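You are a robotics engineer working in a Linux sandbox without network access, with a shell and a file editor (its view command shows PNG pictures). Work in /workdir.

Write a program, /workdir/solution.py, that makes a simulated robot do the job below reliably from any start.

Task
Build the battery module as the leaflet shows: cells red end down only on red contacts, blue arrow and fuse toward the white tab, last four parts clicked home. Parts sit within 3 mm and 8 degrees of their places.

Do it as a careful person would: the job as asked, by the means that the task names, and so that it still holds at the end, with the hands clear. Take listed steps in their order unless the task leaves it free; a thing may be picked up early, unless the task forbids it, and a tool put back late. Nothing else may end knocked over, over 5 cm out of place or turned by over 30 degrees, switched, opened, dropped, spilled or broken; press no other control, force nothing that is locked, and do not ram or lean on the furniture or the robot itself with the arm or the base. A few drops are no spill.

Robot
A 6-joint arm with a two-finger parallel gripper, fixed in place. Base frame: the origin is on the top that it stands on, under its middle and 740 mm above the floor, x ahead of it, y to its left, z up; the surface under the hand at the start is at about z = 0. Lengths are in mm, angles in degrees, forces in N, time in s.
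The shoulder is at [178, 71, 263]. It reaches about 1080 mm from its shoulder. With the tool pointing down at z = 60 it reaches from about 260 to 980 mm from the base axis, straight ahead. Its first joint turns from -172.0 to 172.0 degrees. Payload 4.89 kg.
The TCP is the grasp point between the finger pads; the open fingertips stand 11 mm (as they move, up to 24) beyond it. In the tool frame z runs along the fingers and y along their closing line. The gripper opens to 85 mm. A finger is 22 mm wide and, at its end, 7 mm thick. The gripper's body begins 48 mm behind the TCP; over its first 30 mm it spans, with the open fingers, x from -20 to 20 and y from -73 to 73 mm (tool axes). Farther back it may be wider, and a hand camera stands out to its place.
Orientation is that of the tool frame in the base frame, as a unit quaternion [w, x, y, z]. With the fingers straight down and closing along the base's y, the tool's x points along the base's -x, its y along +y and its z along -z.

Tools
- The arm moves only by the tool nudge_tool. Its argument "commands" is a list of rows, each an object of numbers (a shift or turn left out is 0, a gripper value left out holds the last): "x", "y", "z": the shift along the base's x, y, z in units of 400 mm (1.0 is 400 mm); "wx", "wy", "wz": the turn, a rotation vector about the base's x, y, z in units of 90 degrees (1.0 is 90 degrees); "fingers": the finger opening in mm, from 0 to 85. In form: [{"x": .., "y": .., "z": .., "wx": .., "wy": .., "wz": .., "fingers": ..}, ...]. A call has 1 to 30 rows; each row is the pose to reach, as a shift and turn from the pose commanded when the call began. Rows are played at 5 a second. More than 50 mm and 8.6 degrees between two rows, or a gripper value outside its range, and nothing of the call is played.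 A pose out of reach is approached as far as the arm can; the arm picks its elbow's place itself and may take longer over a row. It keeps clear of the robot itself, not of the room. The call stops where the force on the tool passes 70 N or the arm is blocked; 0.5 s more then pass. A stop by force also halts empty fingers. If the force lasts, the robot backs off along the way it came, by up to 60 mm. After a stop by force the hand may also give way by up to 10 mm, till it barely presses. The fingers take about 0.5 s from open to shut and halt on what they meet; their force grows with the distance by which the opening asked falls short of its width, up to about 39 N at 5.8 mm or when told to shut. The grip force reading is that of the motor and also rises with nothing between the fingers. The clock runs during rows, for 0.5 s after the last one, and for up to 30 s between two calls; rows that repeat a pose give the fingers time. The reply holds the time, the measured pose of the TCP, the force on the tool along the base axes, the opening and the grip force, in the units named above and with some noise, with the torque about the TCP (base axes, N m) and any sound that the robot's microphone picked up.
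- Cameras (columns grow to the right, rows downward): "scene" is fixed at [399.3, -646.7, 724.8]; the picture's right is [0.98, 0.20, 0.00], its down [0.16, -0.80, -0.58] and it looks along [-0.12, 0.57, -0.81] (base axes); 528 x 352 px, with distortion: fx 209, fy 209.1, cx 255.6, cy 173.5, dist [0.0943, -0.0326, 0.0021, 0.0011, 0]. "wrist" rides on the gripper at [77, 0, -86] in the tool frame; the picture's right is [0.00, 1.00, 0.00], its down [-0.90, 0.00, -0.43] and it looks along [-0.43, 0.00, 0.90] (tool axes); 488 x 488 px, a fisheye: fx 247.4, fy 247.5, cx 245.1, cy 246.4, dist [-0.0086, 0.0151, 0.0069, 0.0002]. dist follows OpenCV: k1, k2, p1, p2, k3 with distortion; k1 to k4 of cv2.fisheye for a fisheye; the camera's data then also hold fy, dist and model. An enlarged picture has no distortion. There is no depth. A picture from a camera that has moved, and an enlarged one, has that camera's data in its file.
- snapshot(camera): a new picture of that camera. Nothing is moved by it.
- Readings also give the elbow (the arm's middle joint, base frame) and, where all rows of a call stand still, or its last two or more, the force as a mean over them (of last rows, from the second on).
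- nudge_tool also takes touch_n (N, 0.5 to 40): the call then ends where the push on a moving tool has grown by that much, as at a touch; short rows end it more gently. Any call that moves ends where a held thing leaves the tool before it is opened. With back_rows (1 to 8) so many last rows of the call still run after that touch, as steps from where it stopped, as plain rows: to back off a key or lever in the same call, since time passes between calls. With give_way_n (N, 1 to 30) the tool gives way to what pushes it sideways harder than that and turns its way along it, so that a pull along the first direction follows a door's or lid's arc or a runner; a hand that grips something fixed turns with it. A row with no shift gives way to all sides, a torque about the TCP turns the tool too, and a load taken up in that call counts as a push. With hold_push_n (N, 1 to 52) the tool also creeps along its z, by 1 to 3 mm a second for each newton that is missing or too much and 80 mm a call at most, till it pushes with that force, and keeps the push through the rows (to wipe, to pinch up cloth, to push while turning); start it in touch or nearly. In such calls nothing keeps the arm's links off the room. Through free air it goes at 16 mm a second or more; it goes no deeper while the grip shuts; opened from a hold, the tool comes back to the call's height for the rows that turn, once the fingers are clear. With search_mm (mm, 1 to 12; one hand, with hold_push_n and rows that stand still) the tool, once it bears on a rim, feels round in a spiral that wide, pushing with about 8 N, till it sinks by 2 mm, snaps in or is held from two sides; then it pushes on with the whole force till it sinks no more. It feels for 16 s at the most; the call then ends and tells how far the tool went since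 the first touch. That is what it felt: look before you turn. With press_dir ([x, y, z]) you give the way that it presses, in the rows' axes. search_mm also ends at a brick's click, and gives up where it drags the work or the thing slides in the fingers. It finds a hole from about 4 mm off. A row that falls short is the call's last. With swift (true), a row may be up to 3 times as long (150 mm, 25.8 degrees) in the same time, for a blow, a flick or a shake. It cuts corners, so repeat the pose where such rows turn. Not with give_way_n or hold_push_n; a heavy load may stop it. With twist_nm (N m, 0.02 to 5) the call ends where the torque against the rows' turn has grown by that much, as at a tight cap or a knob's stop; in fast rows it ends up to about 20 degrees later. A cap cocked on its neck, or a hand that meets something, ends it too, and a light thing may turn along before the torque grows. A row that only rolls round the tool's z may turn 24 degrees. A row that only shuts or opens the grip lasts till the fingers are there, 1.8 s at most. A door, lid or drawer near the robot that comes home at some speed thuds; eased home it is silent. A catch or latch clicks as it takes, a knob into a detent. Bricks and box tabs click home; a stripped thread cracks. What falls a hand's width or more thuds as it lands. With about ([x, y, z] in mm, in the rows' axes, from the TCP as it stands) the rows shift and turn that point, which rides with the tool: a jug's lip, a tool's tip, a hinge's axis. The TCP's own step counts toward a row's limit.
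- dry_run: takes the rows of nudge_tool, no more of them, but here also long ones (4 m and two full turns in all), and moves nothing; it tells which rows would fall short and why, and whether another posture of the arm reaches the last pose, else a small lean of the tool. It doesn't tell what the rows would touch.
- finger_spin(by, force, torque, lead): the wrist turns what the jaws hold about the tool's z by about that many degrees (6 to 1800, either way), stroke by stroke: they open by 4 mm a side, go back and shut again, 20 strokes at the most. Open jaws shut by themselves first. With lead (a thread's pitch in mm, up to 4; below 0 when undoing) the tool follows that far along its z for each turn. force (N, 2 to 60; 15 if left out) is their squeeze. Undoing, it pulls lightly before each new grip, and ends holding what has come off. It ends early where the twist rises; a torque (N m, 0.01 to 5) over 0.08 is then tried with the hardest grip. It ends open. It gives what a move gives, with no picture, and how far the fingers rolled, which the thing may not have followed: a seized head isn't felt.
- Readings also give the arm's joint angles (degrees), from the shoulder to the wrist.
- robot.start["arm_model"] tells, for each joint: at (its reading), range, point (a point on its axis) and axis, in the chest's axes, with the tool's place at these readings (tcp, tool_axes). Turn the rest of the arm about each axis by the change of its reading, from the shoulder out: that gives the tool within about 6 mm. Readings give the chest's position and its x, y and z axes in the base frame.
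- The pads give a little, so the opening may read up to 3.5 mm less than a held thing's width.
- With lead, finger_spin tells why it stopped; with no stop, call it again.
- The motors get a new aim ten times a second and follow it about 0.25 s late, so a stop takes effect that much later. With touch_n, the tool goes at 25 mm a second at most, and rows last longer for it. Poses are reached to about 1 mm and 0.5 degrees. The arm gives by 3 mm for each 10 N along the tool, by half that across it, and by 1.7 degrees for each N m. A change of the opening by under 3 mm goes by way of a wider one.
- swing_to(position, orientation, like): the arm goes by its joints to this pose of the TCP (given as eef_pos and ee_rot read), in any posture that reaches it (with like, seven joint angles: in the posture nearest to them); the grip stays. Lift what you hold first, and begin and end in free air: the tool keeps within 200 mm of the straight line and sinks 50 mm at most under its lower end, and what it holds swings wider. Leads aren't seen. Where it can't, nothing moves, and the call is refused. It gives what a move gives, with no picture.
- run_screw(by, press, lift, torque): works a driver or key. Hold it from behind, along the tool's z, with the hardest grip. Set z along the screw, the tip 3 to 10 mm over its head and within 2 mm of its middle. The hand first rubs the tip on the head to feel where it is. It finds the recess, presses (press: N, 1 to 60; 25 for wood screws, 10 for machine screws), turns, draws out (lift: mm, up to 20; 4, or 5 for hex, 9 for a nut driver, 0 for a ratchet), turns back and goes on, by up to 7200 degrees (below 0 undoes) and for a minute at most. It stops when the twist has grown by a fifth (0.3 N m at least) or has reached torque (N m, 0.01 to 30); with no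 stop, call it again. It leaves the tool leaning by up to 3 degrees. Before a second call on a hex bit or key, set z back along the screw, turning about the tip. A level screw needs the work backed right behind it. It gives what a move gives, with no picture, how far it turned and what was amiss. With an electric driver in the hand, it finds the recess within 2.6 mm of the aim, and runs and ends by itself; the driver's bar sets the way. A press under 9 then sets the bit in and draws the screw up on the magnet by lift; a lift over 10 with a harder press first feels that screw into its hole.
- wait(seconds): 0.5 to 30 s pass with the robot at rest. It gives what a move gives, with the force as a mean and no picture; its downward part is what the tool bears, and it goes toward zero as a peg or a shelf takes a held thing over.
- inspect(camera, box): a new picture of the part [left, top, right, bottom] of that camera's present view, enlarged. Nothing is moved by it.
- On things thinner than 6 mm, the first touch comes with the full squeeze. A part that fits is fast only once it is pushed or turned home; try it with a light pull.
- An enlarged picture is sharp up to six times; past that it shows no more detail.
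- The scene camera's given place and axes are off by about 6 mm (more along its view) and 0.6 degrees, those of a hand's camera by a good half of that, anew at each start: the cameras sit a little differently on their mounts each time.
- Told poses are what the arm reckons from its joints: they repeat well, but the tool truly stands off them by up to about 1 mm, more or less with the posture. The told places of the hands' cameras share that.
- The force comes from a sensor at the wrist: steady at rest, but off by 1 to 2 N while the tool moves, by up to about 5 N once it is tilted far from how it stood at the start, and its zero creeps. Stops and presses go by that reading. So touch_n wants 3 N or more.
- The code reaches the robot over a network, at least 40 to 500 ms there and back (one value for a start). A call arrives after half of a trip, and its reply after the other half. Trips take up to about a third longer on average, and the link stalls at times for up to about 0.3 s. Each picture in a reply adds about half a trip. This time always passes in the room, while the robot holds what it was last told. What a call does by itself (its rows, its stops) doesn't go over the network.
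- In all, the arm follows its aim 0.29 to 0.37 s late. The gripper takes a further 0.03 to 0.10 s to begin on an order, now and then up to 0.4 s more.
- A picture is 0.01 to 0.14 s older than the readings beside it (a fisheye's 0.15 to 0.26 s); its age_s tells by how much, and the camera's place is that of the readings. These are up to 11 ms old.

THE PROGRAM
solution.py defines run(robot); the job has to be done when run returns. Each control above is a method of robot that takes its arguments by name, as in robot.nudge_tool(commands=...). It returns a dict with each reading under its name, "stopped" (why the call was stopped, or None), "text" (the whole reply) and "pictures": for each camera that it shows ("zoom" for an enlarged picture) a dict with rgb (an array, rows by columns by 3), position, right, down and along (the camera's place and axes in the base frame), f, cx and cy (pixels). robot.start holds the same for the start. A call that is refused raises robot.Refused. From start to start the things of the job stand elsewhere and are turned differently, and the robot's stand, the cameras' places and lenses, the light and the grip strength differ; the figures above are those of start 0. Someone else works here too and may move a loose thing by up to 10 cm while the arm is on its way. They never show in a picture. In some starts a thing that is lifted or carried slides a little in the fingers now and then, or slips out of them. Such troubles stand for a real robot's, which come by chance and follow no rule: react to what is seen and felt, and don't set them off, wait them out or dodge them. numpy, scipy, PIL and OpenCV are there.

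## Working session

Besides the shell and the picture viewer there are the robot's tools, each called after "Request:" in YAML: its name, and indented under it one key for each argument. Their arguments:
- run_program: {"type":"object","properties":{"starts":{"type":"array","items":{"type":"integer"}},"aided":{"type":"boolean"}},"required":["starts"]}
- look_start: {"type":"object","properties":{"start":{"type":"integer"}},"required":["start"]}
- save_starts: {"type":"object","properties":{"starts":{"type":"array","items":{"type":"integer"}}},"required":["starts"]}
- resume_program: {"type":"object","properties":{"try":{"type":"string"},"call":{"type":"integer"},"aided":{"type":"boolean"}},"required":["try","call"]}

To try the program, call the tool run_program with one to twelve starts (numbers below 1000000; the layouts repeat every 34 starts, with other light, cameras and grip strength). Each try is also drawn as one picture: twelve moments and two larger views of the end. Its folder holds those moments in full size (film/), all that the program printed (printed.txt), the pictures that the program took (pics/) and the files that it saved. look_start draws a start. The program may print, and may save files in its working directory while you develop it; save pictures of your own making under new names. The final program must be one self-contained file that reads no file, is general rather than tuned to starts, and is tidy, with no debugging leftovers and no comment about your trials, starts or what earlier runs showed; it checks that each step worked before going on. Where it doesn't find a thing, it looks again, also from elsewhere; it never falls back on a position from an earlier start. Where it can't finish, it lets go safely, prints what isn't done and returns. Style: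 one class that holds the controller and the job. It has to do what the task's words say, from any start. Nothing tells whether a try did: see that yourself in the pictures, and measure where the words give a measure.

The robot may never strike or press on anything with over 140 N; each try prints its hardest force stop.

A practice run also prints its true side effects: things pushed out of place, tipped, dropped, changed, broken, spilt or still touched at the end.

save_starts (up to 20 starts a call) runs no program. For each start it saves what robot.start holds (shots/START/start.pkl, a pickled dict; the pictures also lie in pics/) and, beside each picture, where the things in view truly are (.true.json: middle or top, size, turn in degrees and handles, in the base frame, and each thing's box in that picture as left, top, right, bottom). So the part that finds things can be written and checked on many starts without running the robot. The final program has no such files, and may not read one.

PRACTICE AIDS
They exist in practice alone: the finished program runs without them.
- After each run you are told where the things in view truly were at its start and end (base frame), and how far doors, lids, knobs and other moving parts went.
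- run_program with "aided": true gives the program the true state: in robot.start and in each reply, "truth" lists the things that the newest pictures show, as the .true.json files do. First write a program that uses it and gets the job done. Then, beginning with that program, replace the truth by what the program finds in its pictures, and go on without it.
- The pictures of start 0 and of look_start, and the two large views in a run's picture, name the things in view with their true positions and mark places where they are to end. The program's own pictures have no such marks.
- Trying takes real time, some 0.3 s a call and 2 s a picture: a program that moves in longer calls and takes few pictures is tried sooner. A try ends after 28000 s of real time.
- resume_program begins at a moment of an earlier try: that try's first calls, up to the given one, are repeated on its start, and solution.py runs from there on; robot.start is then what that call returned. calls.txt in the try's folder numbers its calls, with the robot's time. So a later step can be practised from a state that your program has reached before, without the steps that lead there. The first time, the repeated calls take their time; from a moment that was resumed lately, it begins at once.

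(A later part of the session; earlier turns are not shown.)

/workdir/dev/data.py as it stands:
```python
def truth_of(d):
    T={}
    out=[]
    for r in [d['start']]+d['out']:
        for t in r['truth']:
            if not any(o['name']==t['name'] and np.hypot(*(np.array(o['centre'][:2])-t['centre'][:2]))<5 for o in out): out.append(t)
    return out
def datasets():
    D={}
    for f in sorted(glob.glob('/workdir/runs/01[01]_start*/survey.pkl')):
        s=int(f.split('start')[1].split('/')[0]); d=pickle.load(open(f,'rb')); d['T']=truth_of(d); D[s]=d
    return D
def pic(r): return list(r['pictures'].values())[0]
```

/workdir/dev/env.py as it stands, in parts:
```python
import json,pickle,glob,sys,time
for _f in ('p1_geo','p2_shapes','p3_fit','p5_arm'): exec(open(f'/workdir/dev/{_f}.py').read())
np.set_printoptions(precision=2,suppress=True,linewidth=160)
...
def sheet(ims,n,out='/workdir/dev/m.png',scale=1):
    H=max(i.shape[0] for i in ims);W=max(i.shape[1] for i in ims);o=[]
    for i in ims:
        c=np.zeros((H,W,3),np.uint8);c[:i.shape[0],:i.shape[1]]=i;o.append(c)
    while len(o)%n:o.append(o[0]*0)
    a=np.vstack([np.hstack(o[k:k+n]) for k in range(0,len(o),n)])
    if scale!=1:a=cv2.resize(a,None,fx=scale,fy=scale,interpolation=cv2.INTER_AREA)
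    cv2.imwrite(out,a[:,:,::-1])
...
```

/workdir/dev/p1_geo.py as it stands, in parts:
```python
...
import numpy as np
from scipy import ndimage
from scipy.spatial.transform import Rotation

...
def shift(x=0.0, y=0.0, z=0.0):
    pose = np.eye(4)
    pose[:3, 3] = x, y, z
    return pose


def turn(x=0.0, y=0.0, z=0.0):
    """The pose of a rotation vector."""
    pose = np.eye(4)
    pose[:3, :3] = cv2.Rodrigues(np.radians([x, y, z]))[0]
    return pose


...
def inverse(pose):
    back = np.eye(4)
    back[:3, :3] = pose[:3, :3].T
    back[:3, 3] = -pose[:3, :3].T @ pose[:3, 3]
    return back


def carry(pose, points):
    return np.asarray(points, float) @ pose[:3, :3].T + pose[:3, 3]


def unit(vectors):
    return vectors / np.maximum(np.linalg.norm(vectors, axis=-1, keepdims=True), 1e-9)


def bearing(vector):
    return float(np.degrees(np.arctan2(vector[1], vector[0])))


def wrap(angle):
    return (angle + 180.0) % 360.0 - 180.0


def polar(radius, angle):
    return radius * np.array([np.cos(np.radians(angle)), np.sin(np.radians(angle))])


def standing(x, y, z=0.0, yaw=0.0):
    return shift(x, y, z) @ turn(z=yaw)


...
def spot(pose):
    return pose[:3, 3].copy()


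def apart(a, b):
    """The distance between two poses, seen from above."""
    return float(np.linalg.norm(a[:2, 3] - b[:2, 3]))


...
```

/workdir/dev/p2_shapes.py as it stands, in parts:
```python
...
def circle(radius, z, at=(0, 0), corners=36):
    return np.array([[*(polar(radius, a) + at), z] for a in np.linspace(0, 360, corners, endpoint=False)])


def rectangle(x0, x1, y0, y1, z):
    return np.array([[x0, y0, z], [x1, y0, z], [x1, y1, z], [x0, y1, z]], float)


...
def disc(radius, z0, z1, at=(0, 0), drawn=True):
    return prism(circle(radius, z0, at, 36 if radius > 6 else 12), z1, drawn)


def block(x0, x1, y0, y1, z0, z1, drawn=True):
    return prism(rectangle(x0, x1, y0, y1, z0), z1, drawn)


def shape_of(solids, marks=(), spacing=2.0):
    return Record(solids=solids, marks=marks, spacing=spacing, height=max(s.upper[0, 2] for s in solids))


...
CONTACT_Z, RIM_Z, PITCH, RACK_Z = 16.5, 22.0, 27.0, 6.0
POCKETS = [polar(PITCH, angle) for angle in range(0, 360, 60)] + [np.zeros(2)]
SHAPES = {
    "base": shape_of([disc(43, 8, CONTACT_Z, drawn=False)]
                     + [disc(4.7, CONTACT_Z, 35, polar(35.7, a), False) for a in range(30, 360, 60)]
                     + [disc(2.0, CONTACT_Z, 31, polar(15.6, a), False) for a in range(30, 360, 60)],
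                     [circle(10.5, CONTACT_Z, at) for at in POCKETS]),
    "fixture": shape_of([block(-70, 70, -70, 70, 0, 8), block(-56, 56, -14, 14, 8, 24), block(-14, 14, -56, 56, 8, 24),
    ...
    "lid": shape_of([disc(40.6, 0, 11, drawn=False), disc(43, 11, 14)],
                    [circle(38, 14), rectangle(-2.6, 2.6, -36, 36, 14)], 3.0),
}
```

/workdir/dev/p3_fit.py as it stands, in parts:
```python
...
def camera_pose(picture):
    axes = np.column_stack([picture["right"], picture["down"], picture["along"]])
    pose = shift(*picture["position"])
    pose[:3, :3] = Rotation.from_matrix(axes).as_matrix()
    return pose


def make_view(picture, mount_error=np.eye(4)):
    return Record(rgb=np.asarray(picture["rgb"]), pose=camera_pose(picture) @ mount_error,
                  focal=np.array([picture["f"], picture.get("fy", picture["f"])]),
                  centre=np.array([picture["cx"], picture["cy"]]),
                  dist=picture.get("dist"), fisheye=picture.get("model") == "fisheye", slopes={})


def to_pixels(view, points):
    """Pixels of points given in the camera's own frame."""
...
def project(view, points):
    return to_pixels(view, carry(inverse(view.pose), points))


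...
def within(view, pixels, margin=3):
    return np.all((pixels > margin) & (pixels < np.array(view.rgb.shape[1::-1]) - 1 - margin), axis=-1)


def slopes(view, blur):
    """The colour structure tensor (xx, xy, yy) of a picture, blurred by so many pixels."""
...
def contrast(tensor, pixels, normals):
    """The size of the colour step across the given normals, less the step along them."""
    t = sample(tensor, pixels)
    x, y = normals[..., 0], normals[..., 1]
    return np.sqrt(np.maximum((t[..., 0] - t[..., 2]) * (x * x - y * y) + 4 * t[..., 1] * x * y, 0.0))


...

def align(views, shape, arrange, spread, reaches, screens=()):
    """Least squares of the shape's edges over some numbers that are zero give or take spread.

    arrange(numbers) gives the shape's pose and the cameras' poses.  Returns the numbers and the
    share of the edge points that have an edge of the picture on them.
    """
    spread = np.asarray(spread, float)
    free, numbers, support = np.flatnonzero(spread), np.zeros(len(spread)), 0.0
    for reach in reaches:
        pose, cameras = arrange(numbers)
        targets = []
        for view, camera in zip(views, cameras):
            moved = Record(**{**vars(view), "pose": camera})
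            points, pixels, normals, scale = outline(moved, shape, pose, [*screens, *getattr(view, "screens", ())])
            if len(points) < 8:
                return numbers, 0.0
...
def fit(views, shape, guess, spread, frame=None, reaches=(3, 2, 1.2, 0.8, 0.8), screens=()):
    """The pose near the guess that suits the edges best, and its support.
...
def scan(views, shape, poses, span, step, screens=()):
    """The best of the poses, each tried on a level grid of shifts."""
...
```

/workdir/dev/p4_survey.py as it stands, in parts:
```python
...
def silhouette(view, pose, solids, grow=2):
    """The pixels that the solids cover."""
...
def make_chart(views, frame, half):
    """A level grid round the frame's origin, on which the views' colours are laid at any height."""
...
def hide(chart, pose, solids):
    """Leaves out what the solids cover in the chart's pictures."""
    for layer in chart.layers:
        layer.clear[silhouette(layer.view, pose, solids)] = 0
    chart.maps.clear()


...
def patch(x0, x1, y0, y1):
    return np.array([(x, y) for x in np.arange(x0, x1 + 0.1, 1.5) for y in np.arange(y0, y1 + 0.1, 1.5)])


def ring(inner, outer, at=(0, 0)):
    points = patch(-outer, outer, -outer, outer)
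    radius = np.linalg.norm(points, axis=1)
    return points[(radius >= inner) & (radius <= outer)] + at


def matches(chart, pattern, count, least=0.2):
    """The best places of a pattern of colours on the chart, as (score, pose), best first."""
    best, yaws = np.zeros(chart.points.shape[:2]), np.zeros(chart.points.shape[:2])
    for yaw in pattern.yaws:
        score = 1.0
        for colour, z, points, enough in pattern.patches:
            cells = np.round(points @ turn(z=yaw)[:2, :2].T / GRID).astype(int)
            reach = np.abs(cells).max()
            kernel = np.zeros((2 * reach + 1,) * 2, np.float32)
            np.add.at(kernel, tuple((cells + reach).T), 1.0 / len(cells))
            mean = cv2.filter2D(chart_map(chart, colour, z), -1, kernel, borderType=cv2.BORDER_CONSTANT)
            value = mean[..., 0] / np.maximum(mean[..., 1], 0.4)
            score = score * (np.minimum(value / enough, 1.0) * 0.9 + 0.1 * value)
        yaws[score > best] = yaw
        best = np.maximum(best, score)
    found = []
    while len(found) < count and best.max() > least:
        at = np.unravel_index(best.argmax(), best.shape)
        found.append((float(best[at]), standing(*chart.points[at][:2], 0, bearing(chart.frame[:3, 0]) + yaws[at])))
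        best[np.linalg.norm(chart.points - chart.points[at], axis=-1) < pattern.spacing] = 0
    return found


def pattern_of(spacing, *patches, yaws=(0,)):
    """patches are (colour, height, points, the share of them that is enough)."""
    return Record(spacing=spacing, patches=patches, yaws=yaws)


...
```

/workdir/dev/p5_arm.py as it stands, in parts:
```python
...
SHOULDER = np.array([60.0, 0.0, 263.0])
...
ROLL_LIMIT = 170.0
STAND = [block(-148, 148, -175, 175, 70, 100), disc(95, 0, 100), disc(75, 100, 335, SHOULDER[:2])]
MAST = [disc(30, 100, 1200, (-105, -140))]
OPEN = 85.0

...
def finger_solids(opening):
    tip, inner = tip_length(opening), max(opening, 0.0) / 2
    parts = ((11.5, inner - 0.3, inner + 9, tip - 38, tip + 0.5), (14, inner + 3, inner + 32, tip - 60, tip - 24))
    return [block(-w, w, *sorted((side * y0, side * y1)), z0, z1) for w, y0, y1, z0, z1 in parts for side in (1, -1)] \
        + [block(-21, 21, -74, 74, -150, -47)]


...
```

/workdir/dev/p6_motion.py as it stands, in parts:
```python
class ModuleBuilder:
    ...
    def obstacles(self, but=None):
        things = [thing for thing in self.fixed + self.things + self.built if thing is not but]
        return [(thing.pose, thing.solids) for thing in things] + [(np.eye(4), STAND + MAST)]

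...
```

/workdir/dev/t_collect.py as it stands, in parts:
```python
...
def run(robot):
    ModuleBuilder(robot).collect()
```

View /workdir/dev/m.png

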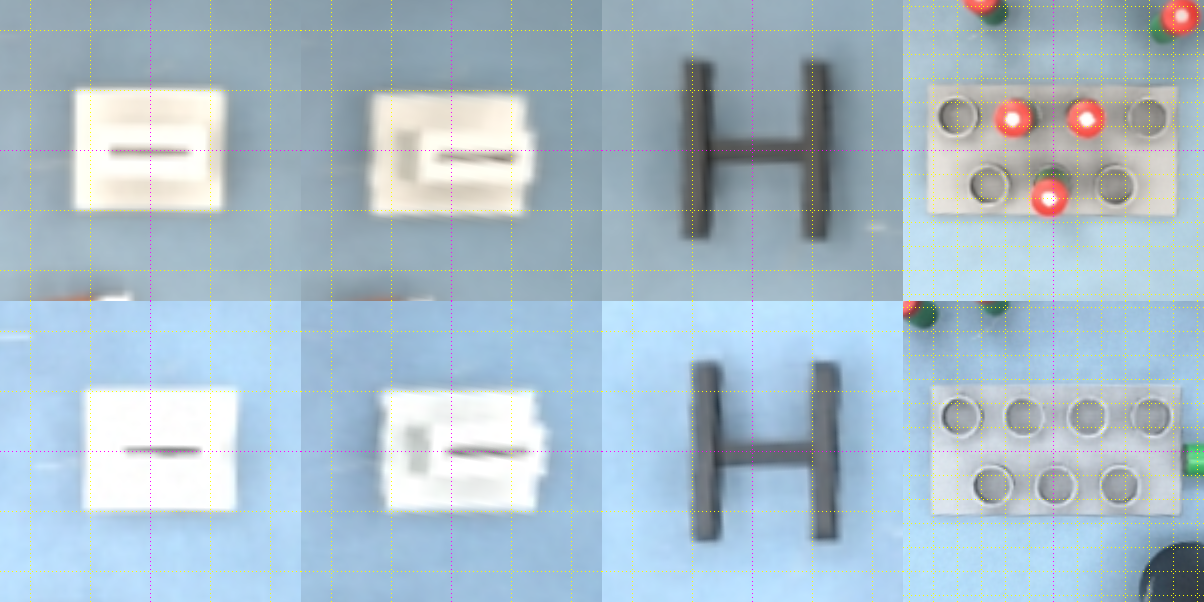

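```bash
cd /workdir; python3 - <<'E'
s=open('dev/p4_survey.py').read()
s=s[:s.index('def pattern_of')]
s=s.replace("np.maximum(mean[..., 1], 0.4)","np.maximum(mean[..., 1], 0.5)")
s+='''def frame_of(half_x, half_y, inner, outer):
    """A rectangular band from inner to outer beyond the given half sizes."""
    points = patch(-half_x - outer, half_x + outer, -half_y - outer, half_y + outer)
    return points[np.max(np.abs(points) - [half_x, half_y], axis=1) >= inner]


def pattern_of(kind, spacing, *patches, yaws=(0,), rest=np.eye(4)):
    """patches are (colour, height, points, the share of them that is enough); rest is how the thing lies there."""
    return Record(kind=kind, spacing=spacing, patches=patches, yaws=yaws, rest=rest)


def on_its_side(height, middle):
    return shift(z=height) @ turn(y=90) @ shift(z=-middle)


BASE_PATTERN = pattern_of(
    "fixture", 80, ("red", 16, np.vstack([ring(0, 8, at) for at in POCKETS[:6:2]]), 0.9),
    ("orange", 16, np.vstack([ring(0, 5, polar(52, a)) for a in (90, 180, 270)]), 0.8),
    ("white", 9, np.vstack([ring(0, 14, polar(72, a)) for a in (45, 135, 225, 315)]), 0.8), yaws=range(0, 360, 10))
LEAFLET_PATTERN = pattern_of(
    "leaflet", 200, ("pale", 0, patch(-16, -4, -204, 204), 0.95), ("table", 0, patch(4, 16, -204, 204), 0.95),
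    ("pale", 0, np.vstack([patch(-24, -4, *ends) for ends in ((-206, -186), (186, 206))]), 0.9),
    ("table", 0, np.vstack([patch(-16, 0, *ends) for ends in ((-240, -220), (220, 240))]), 0.9), yaws=range(-24, 25, 3))
PATTERNS = [
    pattern_of("case", 80, ("black", 130, ring(0, 36), 0.8), ("dark", 68, ring(0, 40), 0.95), ("dark", 9, ring(0, 40), 0.95),
               ("light", 130, ring(50, 58), 0.6), ("open", 0, ring(50, 70), 0.3)),
    pattern_of("cell", 24, ("red", 68, ring(6, 11), 0.8), ("cell", 45, ring(6, 10), 0.8), ("cell", 16, ring(6, 10), 0.6)),
    pattern_of("cell", 24, ("green", 16, patch(-29, 13, -9, 9), 0.85), ("red", 16, patch(21, 30, -9, 9), 0.7),
               ("bare", 16, np.vstack([patch(-29, 13, *ends) for ends in ((-22, -17), (17, 22))]), 0.9),
               yaws=range(0, 360, 15), rest=on_its_side(13, 32.5)),
    pattern_of("board", 70, ("green", 9, ring(0, 36), 0.55), ("green", 9, ring(28, 36), 0.6), ("bare", 9, ring(46, 54), 0.9)),
    pattern_of("cell", 24, ("green", 68, ring(6, 11), 0.8), ("green", 45, ring(6, 10), 0.8), ("cell", 9, ring(6, 10), 0.6),
               ("bare", 68, ring(18, 22), 0.7), rest=shift(z=65) @ turn(y=180)),
    pattern_of("fuse", 24, ("orange", 9, ring(0, 10), 0.8), rest=on_its_side(4.5, 22.5)),
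    pattern_of("cap", 24, ("blue", 16, ring(0, 10), 0.8), ("open", 9, ring(22, 30), 0.6)),
    pattern_of("bus plate", 70, ("white", 9, ring(14, 37), 0.85), ("table", 9, ring(46, 54), 0.8)),
    pattern_of("lid", 80, ("dark", 9, ring(0, 39), 0.95), ("open", 9, ring(49, 58), 0.85)),
    pattern_of("rack", 100, ("pale", 9, frame_of(105, 55, -12, -3), 0.85), ("table", 0, frame_of(105, 55, 5, 14), 0.9),
               yaws=range(0, 180, 6)),
    pattern_of("fuse block", 40, ("white", 9, frame_of(25, 20, -12, -3), 0.85), ("table", 0, frame_of(25, 20, 6, 12), 0.85),
               yaws=range(0, 180, 15)),
    pattern_of("rest", 40, ("dark", 9, np.vstack([patch(x - 1.5, x + 1.5, -27, 27) for x in (-20, 20)]), 0.85),
               ("table", 0, np.vstack([patch(-9, 9, *ends) for ends in ((-27, -12), (12, 27))]), 0.8), yaws=range(0, 180, 15)),
    pattern_of("sleeve", 30, ("dark", 24, ring(0, 5), 0.6), ("light", 24, ring(12, 15), 0.8),
               ("pale", 24, ring(11, 14), 0.25), ("table", 9, ring(24, 32), 0.8)),
]


def thing_at(kind, pose, **more):
    return Record(kind=kind, pose=pose, solids=SHAPES[kind].solids, **more)


def find_things(chart, wanted, least=0.6):
    """Up to so many things of each kind.  Each one that is found is hidden from the search for the next."""
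    things = []
    for pattern in PATTERNS:
        count = wanted.get(pattern.kind, 0) - sum(thing.kind == pattern.kind for thing in things)
        for score, place in matches(chart, pattern, count, least) if count > 0 else ():
            if carry(inverse(chart.frame), spot(place))[:2].__abs__().max() > 66:
                things.append(thing_at(pattern.kind, place @ pattern.rest, score=score))
                hide(chart, things[-1].pose, things[-1].solids)
    return things
'''
s=s.replace("carry(inverse(chart.frame), spot(place))[:2].__abs__().max() > 66","apart(place, chart.frame) > 60")
open('dev/p4_survey.py','w').write(s)
s=open('dev/p2_shapes.py').read()
s=s.replace('''                    [circle(38, 14), rectangle(-2.6, 2.6, -36, 36, 14)], 3.0),
''','''                    [circle(38, 14), rectangle(-2.6, 2.6, -36, 36, 14)], 3.0),
    "rack": shape_of([block(-105, 105, -55, 55, 0, RACK_Z), block(-97, 97, -47, 47, RACK_Z, 18)]),
    "rest": shape_of([block(-24, -16, -30, 30, 0, 9), block(16, 24, -30, 30, 0, 9), block(-16, 16, -4, 4, 0, 9)]),
    "fuse block": shape_of([block(-25, 25, -20, 20, 0, 4), block(-19, 19, -8, 8, 4, 18)]),
    "leaflet": shape_of([block(-195, -z / 2, -212, 212, z, z + 45) for z in range(0, 270, 45)]),
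''')
open('dev/p2_shapes.py','w').write(s)
s=open('dev/p3_fit.py').read()
s+='''

def calibrate(views, base):
    """The error of the hand camera's mount and the base's pose, from several close views of its contacts."""
    shape, spread = SHAPES["base"], np.array([4, 4, 4, 0.6, 0.6, 0.6, 9, 9, 5])
    centres, seen = np.array([[*at, CONTACT_Z] for at in POCKETS]), []
    for view in views:
        guesses = [base @ standing(0, 0, z, yaw) for z in (-6, 0, 6) for yaw in (-6, 0, 6)]
        pose, support = fit([view], shape, scan([view], shape, guesses, 21, 3), [5, 5, 6, 1, 1, 5], reaches=(4, 3, 2, 1, 1))
        if support > 0.5:
            seen.append((view, project(view, carry(pose, centres))))

    def arrange(numbers):
        error = shift(*numbers[:3]) @ turn(*numbers[3:6])
        return base @ standing(*numbers[6:8], 0, numbers[8]), error

    def misses(numbers):
        pose, error = arrange(numbers)
        return np.concatenate([(to_pixels(view, carry(inverse(view.pose @ error) @ pose, centres)) - pixels).ravel()
                               for view, pixels in seen] + [numbers / spread])

    def in_views(numbers):
        pose, error = arrange(numbers)
        return pose, [view.pose @ error for view in views]

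    numbers, support = align(views, shape, in_views, spread, (2, 1.2, 0.8, 0.8), start=least_squares(misses, 0 * spread).x)
    return *arrange(numbers), support
'''
s=s.replace("def align(views, shape, arrange, spread, reaches, screens=()):","def align(views, shape, arrange, spread, reaches, screens=(), start=0.0):")
s=s.replace("np.flatnonzero(spread), np.zeros(len(spread)), 0.0","np.flatnonzero(spread), np.zeros(len(spread)) + start, 0.0")
open('dev/p3_fit.py','w').write(s)
s=open('dev/p1_geo.py').read()
s=s.replace("from scipy import ndimage\n","from scipy.optimize import least_squares\n")
open('dev/p1_geo.py','w').write(s)
s=open('dev/env.py').read()
s=s.replace("'p3_fit','p5_arm'","'p3_fit','p4_survey','p5_arm'")
open('dev/env.py','w').write(s)
E
cat > dev/t_det.py <<'E'
exec(open('/workdir/dev/env.py').read()); exec(open('/workdir/dev/data.py').read())
D=datasets()
def tool_of(r):
    w,x,y,z=r['ee_rot'];T=shift(*r['eef_pos']);T[:3,:3]=Rotation.from_quat([x,y,z,w]).as_matrix();return T
def hand_screen(v,d):
    st=d['start'];M=inverse(tool_of(st))@camera_pose(st['pictures']['wrist'])
    return (v.pose@inverse(M),finger_solids(85))
NAMES={'bus plate':'bus plate','spacer sleeve':'sleeve','guard board':'board','retainer cap':'cap','orange fuse':'fuse','module case':'case','module lid':'lid','green battery cell':'cell','cell rack':'rack','board rest':'rest','fuse block':'fuse block'}
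WANT={k:1 for k in NAMES.values()};WANT['cell']=7
def one(s):
    d=D[s]
    v=make_view(pic(d['out'][0]));v.screens=[hand_screen(v,d)]
    t0=time.time()
    f=matches(make_chart([v],standing(*spot(v.pose)[:2]),(450,450)),BASE_PATTERN,2,0.1)
    t1=time.time()
    B,E,sup=calibrate([make_view(pic(r)) for r in d['out'][-4:]],f[0][1])
    t2=time.time()
    b=d['base'];BT=standing(*b['centre'][:2],0,b['yaw']-90)@shift(-3.5)
    line=f"{s} base {[round(x[0],2) for x in f]} off {apart(f[0][1],BT):.1f} {wrap(bearing(f[0][1][:3,0])-bearing(BT[:3,0])):.0f} cal {sup:.2f} {apart(B,BT):.1f} {wrap(bearing(B[:3,0])-bearing(BT[:3,0])):.1f}"
    views=[make_view(pic(r),E) for r in d['out'][1:4]]
    for v,r in zip(views,d['out'][1:4]): v.screens=[hand_screen(make_view(pic(r)),d)]
    ch=make_chart(views,B,(400,620))
    hide(ch,np.eye(4),STAND+MAST);hide(ch,B,SHAPES['fixture'].solids[1:])
    f=matches(ch,LEAFLET_PATTERN,1,0.3);hide(ch,f[0][1],SHAPES['leaflet'].solids)
    line+=f' leaflet {f[0][0]:.2f}'
    t3=time.time()
    things=find_things(ch,WANT)
    t4=time.time()
    left=[t for t in d['T'] if t['name'] in NAMES]
    for th in things:
        c=carry(th.pose,[0,0,SHAPES[th.kind].height/2])
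        e=[np.linalg.norm(c[:2]-t['centre'][:2]) if NAMES[t['name']]==th.kind else 999 for t in left]
        if e and min(e)<15:
            left.pop(int(np.argmin(e)))
            if th.score<0.85 or min(e)>8: line+=f' | {th.kind} {th.score:.2f} e{min(e):.0f}'
        else: line+=f' | FALSE {th.kind} {th.score:.2f} {c.round()}'
    for t in left: line+=f" | MISSED {t['name']} {t['centre']}"
    for p in PATTERNS:
        if p.kind in('lid','sleeve','bus plate','cap','fuse','cell'):
            f=matches(ch,p,1,0.5)
            if f: line+=f' | 2nd {p.kind} {f[0][0]:.2f} {carry(inverse(B),spot(f[0][1]))[:2].round()}'
    return line+f' t {t1-t0:.1f} {t2-t1:.1f} {t3-t2:.1f} {t4-t3:.1f}'
if __name__=='__main__':
    for s in D: print(one(s))
E
nproc; python3 dev/t_det.py
```

```text
2
35 base [1.0] off 4.1 5 cal 0.97 1.4 0.1 leaflet 0.57 | case 0.83 e9 | fuse 1.00 e12 | 2nd bus plate 0.98 [-36. -36.] | 2nd lid 0.71 [-54. 543.] t 1.7 1.2 1.8 3.9
48 base [1.0] off 1.6 0 cal 0.98 1.0 -0.1 leaflet 0.88 | 2nd bus plate 0.98 [-36. -39.] | 2nd lid 0.90 [144. 558.] t 1.7 1.3 1.4 2.8
37 base [0.99] off 2.9 0 cal 0.98 1.1 0.3 leaflet 0.98 | 2nd bus plate 0.98 [-36. -36.] | 2nd lid 0.82 [ 93. 525.] t 2.1 1.4 1.4 4.0
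39 base [0.98] off 3.6 0 cal 0.99 1.5 -0.0 leaflet 0.95 | fuse 1.00 e12 | FALSE rest 0.99 [  79. -149.    4.] | MISSED board rest [350.0, -360.0, 5.0] | 2nd bus plate 0.98 [-36. -39.] | 2nd lid 0.72 [135. 444.] t 1.8 1.3 1.4 3.9
40 base [0.99] off 3.4 0 cal 0.98 0.6 0.2 leaflet 0.68 | fuse 1.00 e12 | FALSE rest 0.99 [  84. -154.    4.] | MISSED board rest [400.0, -310.0, 5.0] | 2nd bus plate 0.99 [-36.  39.] | 2nd lid 0.82 [ 81. 474.] t 1.7 1.7 1.6 2.9
45 base [1.0] off 5.7 0 cal 0.98 1.2 -0.4 leaflet 0.49 | fuse 1.00 e10 | FALSE rack 0.61 [ 434. -564.    9.] | FALSE rest 0.99 [  71. -162.    4.] | MISSED green battery cell [851.0, -292.0, 33.0] | MISSED green battery cell [826.0, -203.0, 39.0] | MISSED green battery cell [774.0, -203.0, 39.0] | MISSED green battery cell [533.0, -332.0, 33.0] | MISSED green battery cell [800.0, -147.0, 39.0] | MISSED green battery cell [706.0, -278.0, 33.0] | MISSED module case [749.0, -377.0, 68.0] | MISSED board rest [400.0, -260.0, 5.0] | MISSED cell rack [800.0, -175.0, 9.0] | 2nd lid 0.71 [ 27. 462.] t 1.7 1.3 1.4 3.7
50 base [0.99] off 5.3 0 cal 0.98 1.9 -0.5 leaflet 0.94 | fuse 1.00 e13 | FALSE rest 0.99 [106. 103.   4.] | MISSED board rest [750.0, -240.0, 5.0] | 2nd bus plate 0.98 [-36. -42.] | 2nd lid 0.79 [-123. -495.] t 1.6 1.5 2.0 3.6
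51 base [0.99] off 2.2 0 cal 0.88 1.8 0.0 leaflet 0.99 | cell 0.97 e10 | rack 0.85 e4 | 2nd bus plate 0.98 [-36. -36.] | 2nd lid 0.78 [ 90. 462.] t 1.7 1.1 1.2 3.0
55 base [1.0] off 5.8 0 cal 0.98 1.6 0.4 leaflet 0.59 | fuse 1.00 e14 | rack 0.83 e3 | FALSE rest 0.99 [  82. -143.    4.] | MISSED board rest [350.0, -360.0, 5.0] | 2nd bus plate 0.98 [-36. -36.] | 2nd lid 0.79 [144. 414.] t 1.7 1.2 1.5 3.7
56 base [0.99] off 0.6 -5 cal 0.98 1.1 0.2 leaflet 0.58 | fuse 1.00 e10 | rack 0.84 e1 | 2nd bus plate 0.98 [-36. -39.] t 1.7 1.2 1.2 3.3
58 base [0.99] off 4.2 0 cal 0.98 1.3 0.5 leaflet 0.98 | fuse 1.00 e13 | 2nd bus plate 0.98 [-36. -36.] | 2nd lid 0.82 [ 90. 471.] t 1.9 1.2 1.5 2.8
61 base [1.0] off 3.5 0 cal 0.98 2.5 -0.0 leaflet 0.99 | fuse 0.99 e11 | MISSED green battery cell [682.0, -59.0, 33.0] | MISSED green battery cell [621.0, -73.0, 33.0] | 2nd bus plate 0.98 [-33. -39.] | 2nd lid 0.90 [147. 561.] t 1.6 1.2 1.5 3.8
64 base [0.99, 0.14] off 2.0 0 cal 0.97 1.5 -0.2 leaflet 0.97 | fuse 1.00 e10 | rack 0.84 e2 | 2nd bus plate 0.98 [-36. -39.] | 2nd lid 0.91 [147. 522.] | 2nd sleeve 0.51 [384. 489.] t 1.8 1.2 1.5 4.1
66 base [1.0] off 8.1 0 cal 0.98 0.9 -0.3 leaflet 0.81 | fuse 1.00 e13 | 2nd bus plate 0.98 [-36. -42.] | 2nd lid 0.81 [ 87. 525.] t 1.8 1.6 1.4 2.8
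```

```bash
cd /workdir; python3 - <<'E'
__name__='x'
exec(open('/workdir/dev/t_det.py').read())
ims=[]
for s,k in ((39,1),(61,1),(48,1),(35,1),(50,3),(56,3)):
    d=D[s];b=d['base'];BT=standing(*b['centre'][:2],0,b['yaw']-90)@shift(-3.5)
    B,E,sup=calibrate([make_view(pic(r)) for r in d['out'][-4:]],BT)
    v=make_view(pic(d['out'][k]),E)
    a=(255*(v.rgb/255.)**0.6).astype(np.uint8)
    for so,col in zip(STAND+MAST,((255,0,0),(0,255,0),(255,255,0),(255,0,255))):
        m=silhouette(v,np.eye(4),[so],0).astype(np.uint8)
        a[(cv2.dilate(m,np.ones((3,3)))-m)>0]=col
    ims.append(a)
    print(s,d['start'].get('chest position',d['start'].get('chest_position')))
sheet(ims,3)
E
```

```text
39 [0.0, -0.1, 263.0]
61 [-0.0, 0.1, 263.0]
48 [0.0, -0.1, 263.0]
35 [-0.1, -0.0, 263.0]
50 [-0.0, -0.1, 262.8]
56 [-0.1, -0.2, 263.0]
```

View /workdir/dev/m.png

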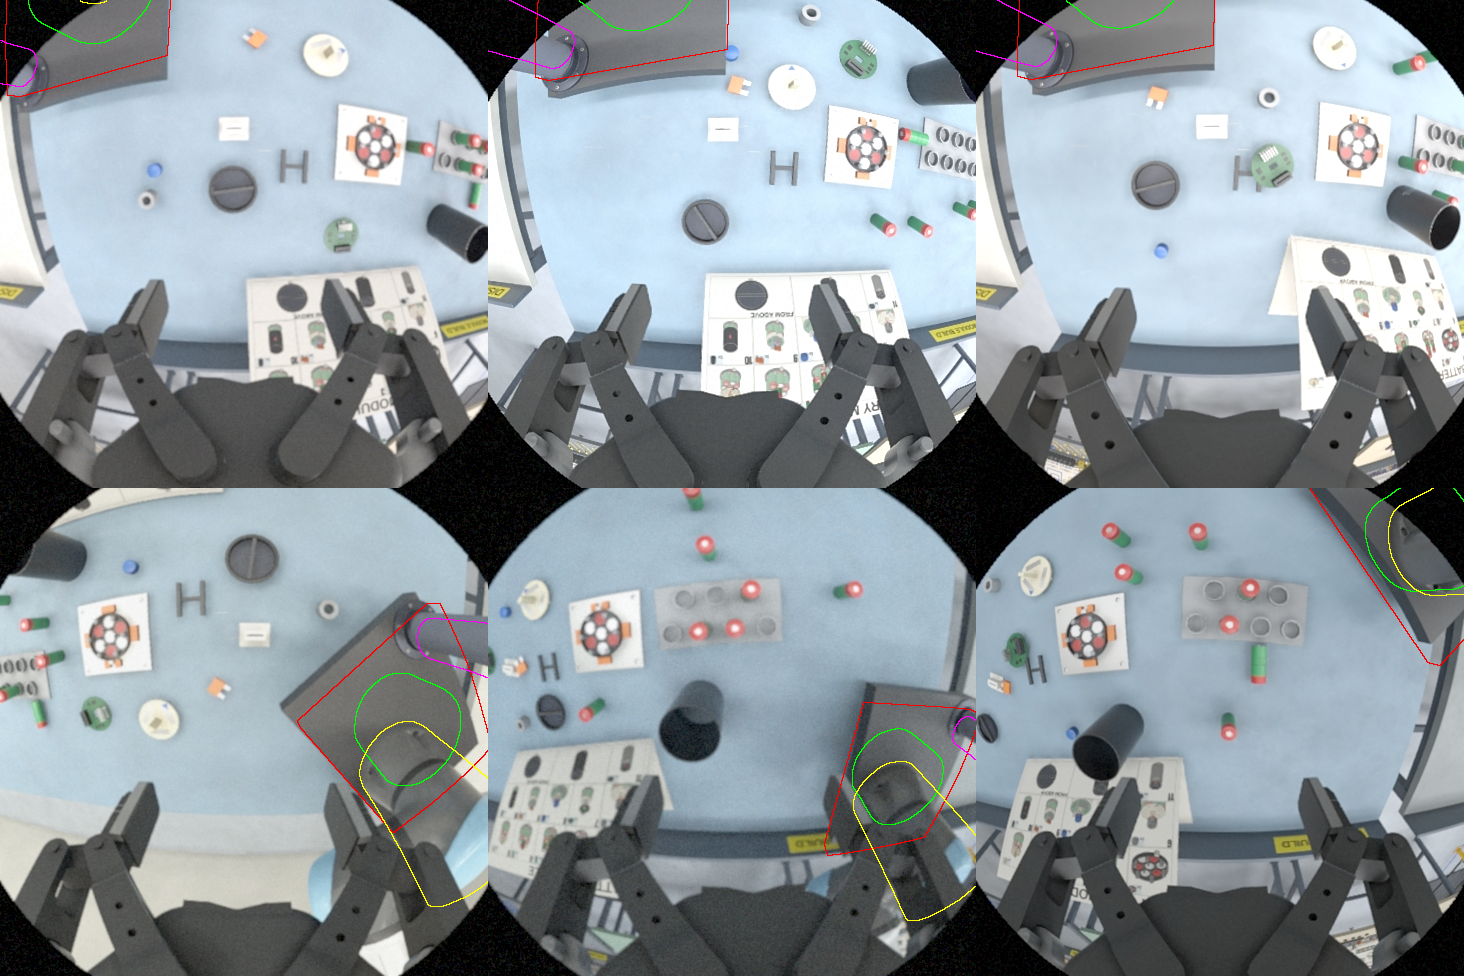

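```bash
cd /workdir; python3 - <<'E'
__name__='x'
exec(open('/workdir/dev/t_det.py').read())
V=[];CAL={}
for s,d in D.items():
    b=d['base'];BT=standing(*b['centre'][:2],0,b['yaw']-90)@shift(-3.5)
    B,E,sup=calibrate([make_view(pic(r)) for r in d['out'][-4:]],BT);CAL[s]=(B,E)
    V+=[make_view(pic(r),E) for r in d['out'][:4]]+[make_view(d['start']['pictures']['wrist'],E),make_view(d['start']['pictures']['scene'])]
pickle.dump(CAL,open('dev/cal.pkl','wb'))
def line_score(P,Dn):
    tot=0;n=0
    for v in V:
        loc=carry(inverse(v.pose),P)
        px=project(v,P);run=project(v,P+Dn)-px
        ok=within(v,px)&(unit(loc)[:,2]>0.5)
        if ok.sum()<3: continue
        c=contrast(slopes(v,1.3),px[ok],unit(run[ok])[:,::-1]*[1,-1]);tot+=np.sum(c/(c+0.05));n+=ok.sum()
    return tot/max(n,200)
def peaks(f,A,Bv,name):
    M=np.array([[f(a,b) for b in Bv] for a in A])
    from scipy import ndimage
    pk=(M==ndimage.maximum_filter(M,5))
    o=sorted([(round(M[i,j],2),int(A[i]),int(Bv[j])) for i,j in zip(*np.nonzero(pk))])[::-1][:4];print(name,o)
t=np.linspace(0,1,14)[:,None]
peaks(lambda y,z:line_score(np.array([-50,y,z])+t*[180,0,0],np.array([1.,0,0])),np.arange(-230,-160,3),np.arange(30,130,4),'y- edge')
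peaks(lambda x,z:line_score(np.array([x,-170,z])+t*[0,280,0],np.array([0,1.,0])),np.arange(120,180,3),np.arange(30,130,4),'x+ edge')
peaks(lambda y,z:line_score(np.array([40,y,z])+t*[100,0,0],np.array([1.,0,0])),np.arange(100,210,3),np.arange(60,110,4),'y+ edge')
peaks(lambda x,z:line_score(np.array([x,-120,z])+t*[0,200,0],np.array([0,1.,0])),np.arange(-190,-100,3),np.arange(60,110,4),'x- edge')
def mast(x,y,r):
    tot=0;n=0
    for v in V:
        dirn=unit(np.array([x,y])-spot(v.pose)[:2]);side=np.array([-dirn[1],dirn[0]])
        for sg in(1,-1):
            P=np.array([[*(np.array([x,y])+sg*r*side),z] for z in range(130,600,30)],float)
            loc=carry(inverse(v.pose),P);px=project(v,P);run=project(v,P+[0,0,1])-px
            ok=within(v,px)&(unit(loc)[:,2]>0.5)
            if ok.sum()<2: continue
            c=contrast(slopes(v,1.5),px[ok],unit(run[ok])[:,::-1]*[1,-1]);tot+=np.sum(c/(c+0.05));n+=ok.sum()
    return tot/max(n,100)
for r in (22,27,32): peaks(lambda x,y:mast(x,y,r),np.arange(-135,-75,5),np.arange(-185,-125,5),f'mast {r}')
E
```

```text
y- edge [(np.float64(0.68), -215, 70), (np.float64(0.59), -224, 106), (np.float64(0.49), -230, 30), (np.float64(0.17), -167, 118)]
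x+ edge [(np.float64(0.64), 153, 70), (np.float64(0.53), 150, 98), (np.float64(0.16), 129, 126)]
y+ edge [(np.float64(0.44), 190, 60), (np.float64(0.43), 148, 84), (np.float64(0.37), 133, 96), (np.float64(0.3), 133, 64)]
x- edge [(np.float64(0.23), -103, 108), (np.float64(0.21), -124, 96), (np.float64(0.21), -133, 84), (np.float64(0.19), -142, 60)]
mast 22 [(np.float64(0.44), -85, -165), (np.float64(0.28), -120, -145), (np.float64(0.18), -135, -185)]
mast 27 [(np.float64(0.47), -80, -175), (np.float64(0.28), -120, -140)]
mast 32 [(np.float64(0.38), -80, -165), (np.float64(0.25), -125, -135)]
```

```bash
cd /workdir; python3 - <<'E'
s=open('dev/p5_arm.py').read()
s=s.replace('''STAND = [block(-148, 148, -175, 175, 70, 100), disc(95, 0, 100), disc(75, 100, 335, SHOULDER[:2])]
MAST = [disc(30, 100, 1200, (-105, -140))]
''','''STAND = [block(-130, 152, -220, 146, 68, 100), disc(75, 100, 335, SHOULDER[:2]), disc(28, 100, 1200, (-82, -170))]
''')
open('dev/p5_arm.py','w').write(s)
s=open('dev/p6_motion.py').read()
s=s.replace("STAND + MAST","STAND")
open('dev/p6_motion.py','w').write(s)
s=open('dev/p4_survey.py').read()
a=s.index('LEAFLET_PATTERN');b=s.index('PATTERNS = [')
s=s[:a]+s[b:]
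s=s.replace('''    pattern_of("cell", 24, ("red", 68''','''    pattern_of("leaflet", 200, ("pale", 0, patch(-16, -4, -204, 204), 0.95), ("table", 0, patch(4, 16, -204, 204), 0.95),
               ("pale", 0, np.vstack([patch(-24, -4, *ends) for ends in ((-206, -186), (186, 206))]), 0.8),
               ("table", 0, np.vstack([patch(-16, 0, *ends) for ends in ((-240, -220), (220, 240))]), 0.7),
               yaws=range(-30, 31, 2)),
    pattern_of("cell", 24, ("red", 68''')
s=s[:s.index('def find_things')]+'''def find_things(chart, wanted, least=0.6):
    """Up to so many things of each kind.  Each one that is found is hidden from the search for the next."""
    things = []
    for pattern in PATTERNS:
        count = wanted.get(pattern.kind, 0) - sum(thing.kind == pattern.kind for thing in things)
        if pattern.kind == "bus plate":
            hide(chart, chart.frame, SHAPES["fixture"].solids)
        for score, place in matches(chart, pattern, count, least) if count > 0 else ():
            things.append(thing_at(pattern.kind, place @ pattern.rest, score=score))
            hide(chart, things[-1].pose, things[-1].solids)
    return things
'''
open('dev/p4_survey.py','w').write(s)
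s=open('dev/t_det.py').read()
s=s.replace("STAND+MAST","STAND").replace('''    f=matches(ch,LEAFLET_PATTERN,1,0.3);hide(ch,f[0][1],SHAPES['leaflet'].solids)
    line+=f' leaflet {f[0][0]:.2f}'
''','').replace("WANT['cell']=7","WANT['cell']=7;WANT['leaflet']=1").replace("    for th in things:\n","    for th in things:\n        if th.kind=='leaflet': line+=f' leaflet {th.score:.2f}';continue\n").replace("min(e)>8","min(e)>8 and th.kind!='fuse'")
open('dev/t_det.py','w').write(s)
E
python3 dev/t_det.py
```

```text
35 base [1.0] off 4.1 5 cal 0.97 1.4 0.1 leaflet 0.99 t 2.7 1.7 0.3 6.8
48 base [1.0] off 1.6 0 cal 0.98 1.0 -0.1 leaflet 0.99 t 1.6 1.2 0.2 4.3
37 base [0.99] off 2.9 0 cal 0.98 1.1 0.3 leaflet 0.98 t 1.9 1.3 0.2 5.9
39 base [0.98] off 3.6 0 cal 0.99 1.5 -0.0 leaflet 0.99 t 1.8 1.2 0.2 6.9
40 base [0.99] off 3.4 0 cal 0.98 0.6 0.2 leaflet 0.99 t 1.8 1.3 0.3 5.4
45 base [1.0] off 5.7 0 cal 0.98 1.2 -0.4 leaflet 0.91 t 2.1 1.3 0.3 4.9
50 base [0.99] off 5.3 0 cal 0.98 1.9 -0.5 leaflet 0.99 | FALSE rest 0.98 [121. 100.   4.] | MISSED board rest [750.0, -240.0, 5.0] | 2nd lid 0.94 [-129. -495.] t 1.9 1.3 0.3 4.9
51 base [0.99] off 2.2 0 cal 0.88 1.8 0.0 leaflet 0.99 | cell 0.97 e10 | rack 0.85 e4 | 2nd lid 0.58 [132. 441.] t 2.2 1.5 0.3 4.7
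55 base [1.0] off 5.8 0 cal 0.98 1.6 0.4 leaflet 0.99 | rack 0.83 e3 t 1.8 1.7 0.3 5.9
56 base [0.99] off 0.6 -5 cal 0.98 1.1 0.2 leaflet 0.99 | rack 0.84 e1 t 1.8 1.5 0.2 7.2
58 base [0.99] off 4.2 0 cal 0.98 1.3 0.5 leaflet 0.99 t 1.9 1.2 0.2 4.4
61 base [1.0] off 3.5 0 cal 0.98 2.5 -0.0 leaflet 0.99 | MISSED green battery cell [682.0, -59.0, 33.0] | MISSED green battery cell [621.0, -73.0, 33.0] t 1.6 1.2 0.2 6.1
64 base [0.99, 0.14] off 2.0 0 cal 0.97 1.5 -0.2 leaflet 0.99 | rack 0.84 e2 | 2nd lid 0.71 [348. 507.] t 1.8 1.2 0.2 5.5
66 base [1.0] off 8.1 0 cal 0.98 0.9 -0.3 leaflet 0.99 t 2.1 1.3 0.3 4.8
```

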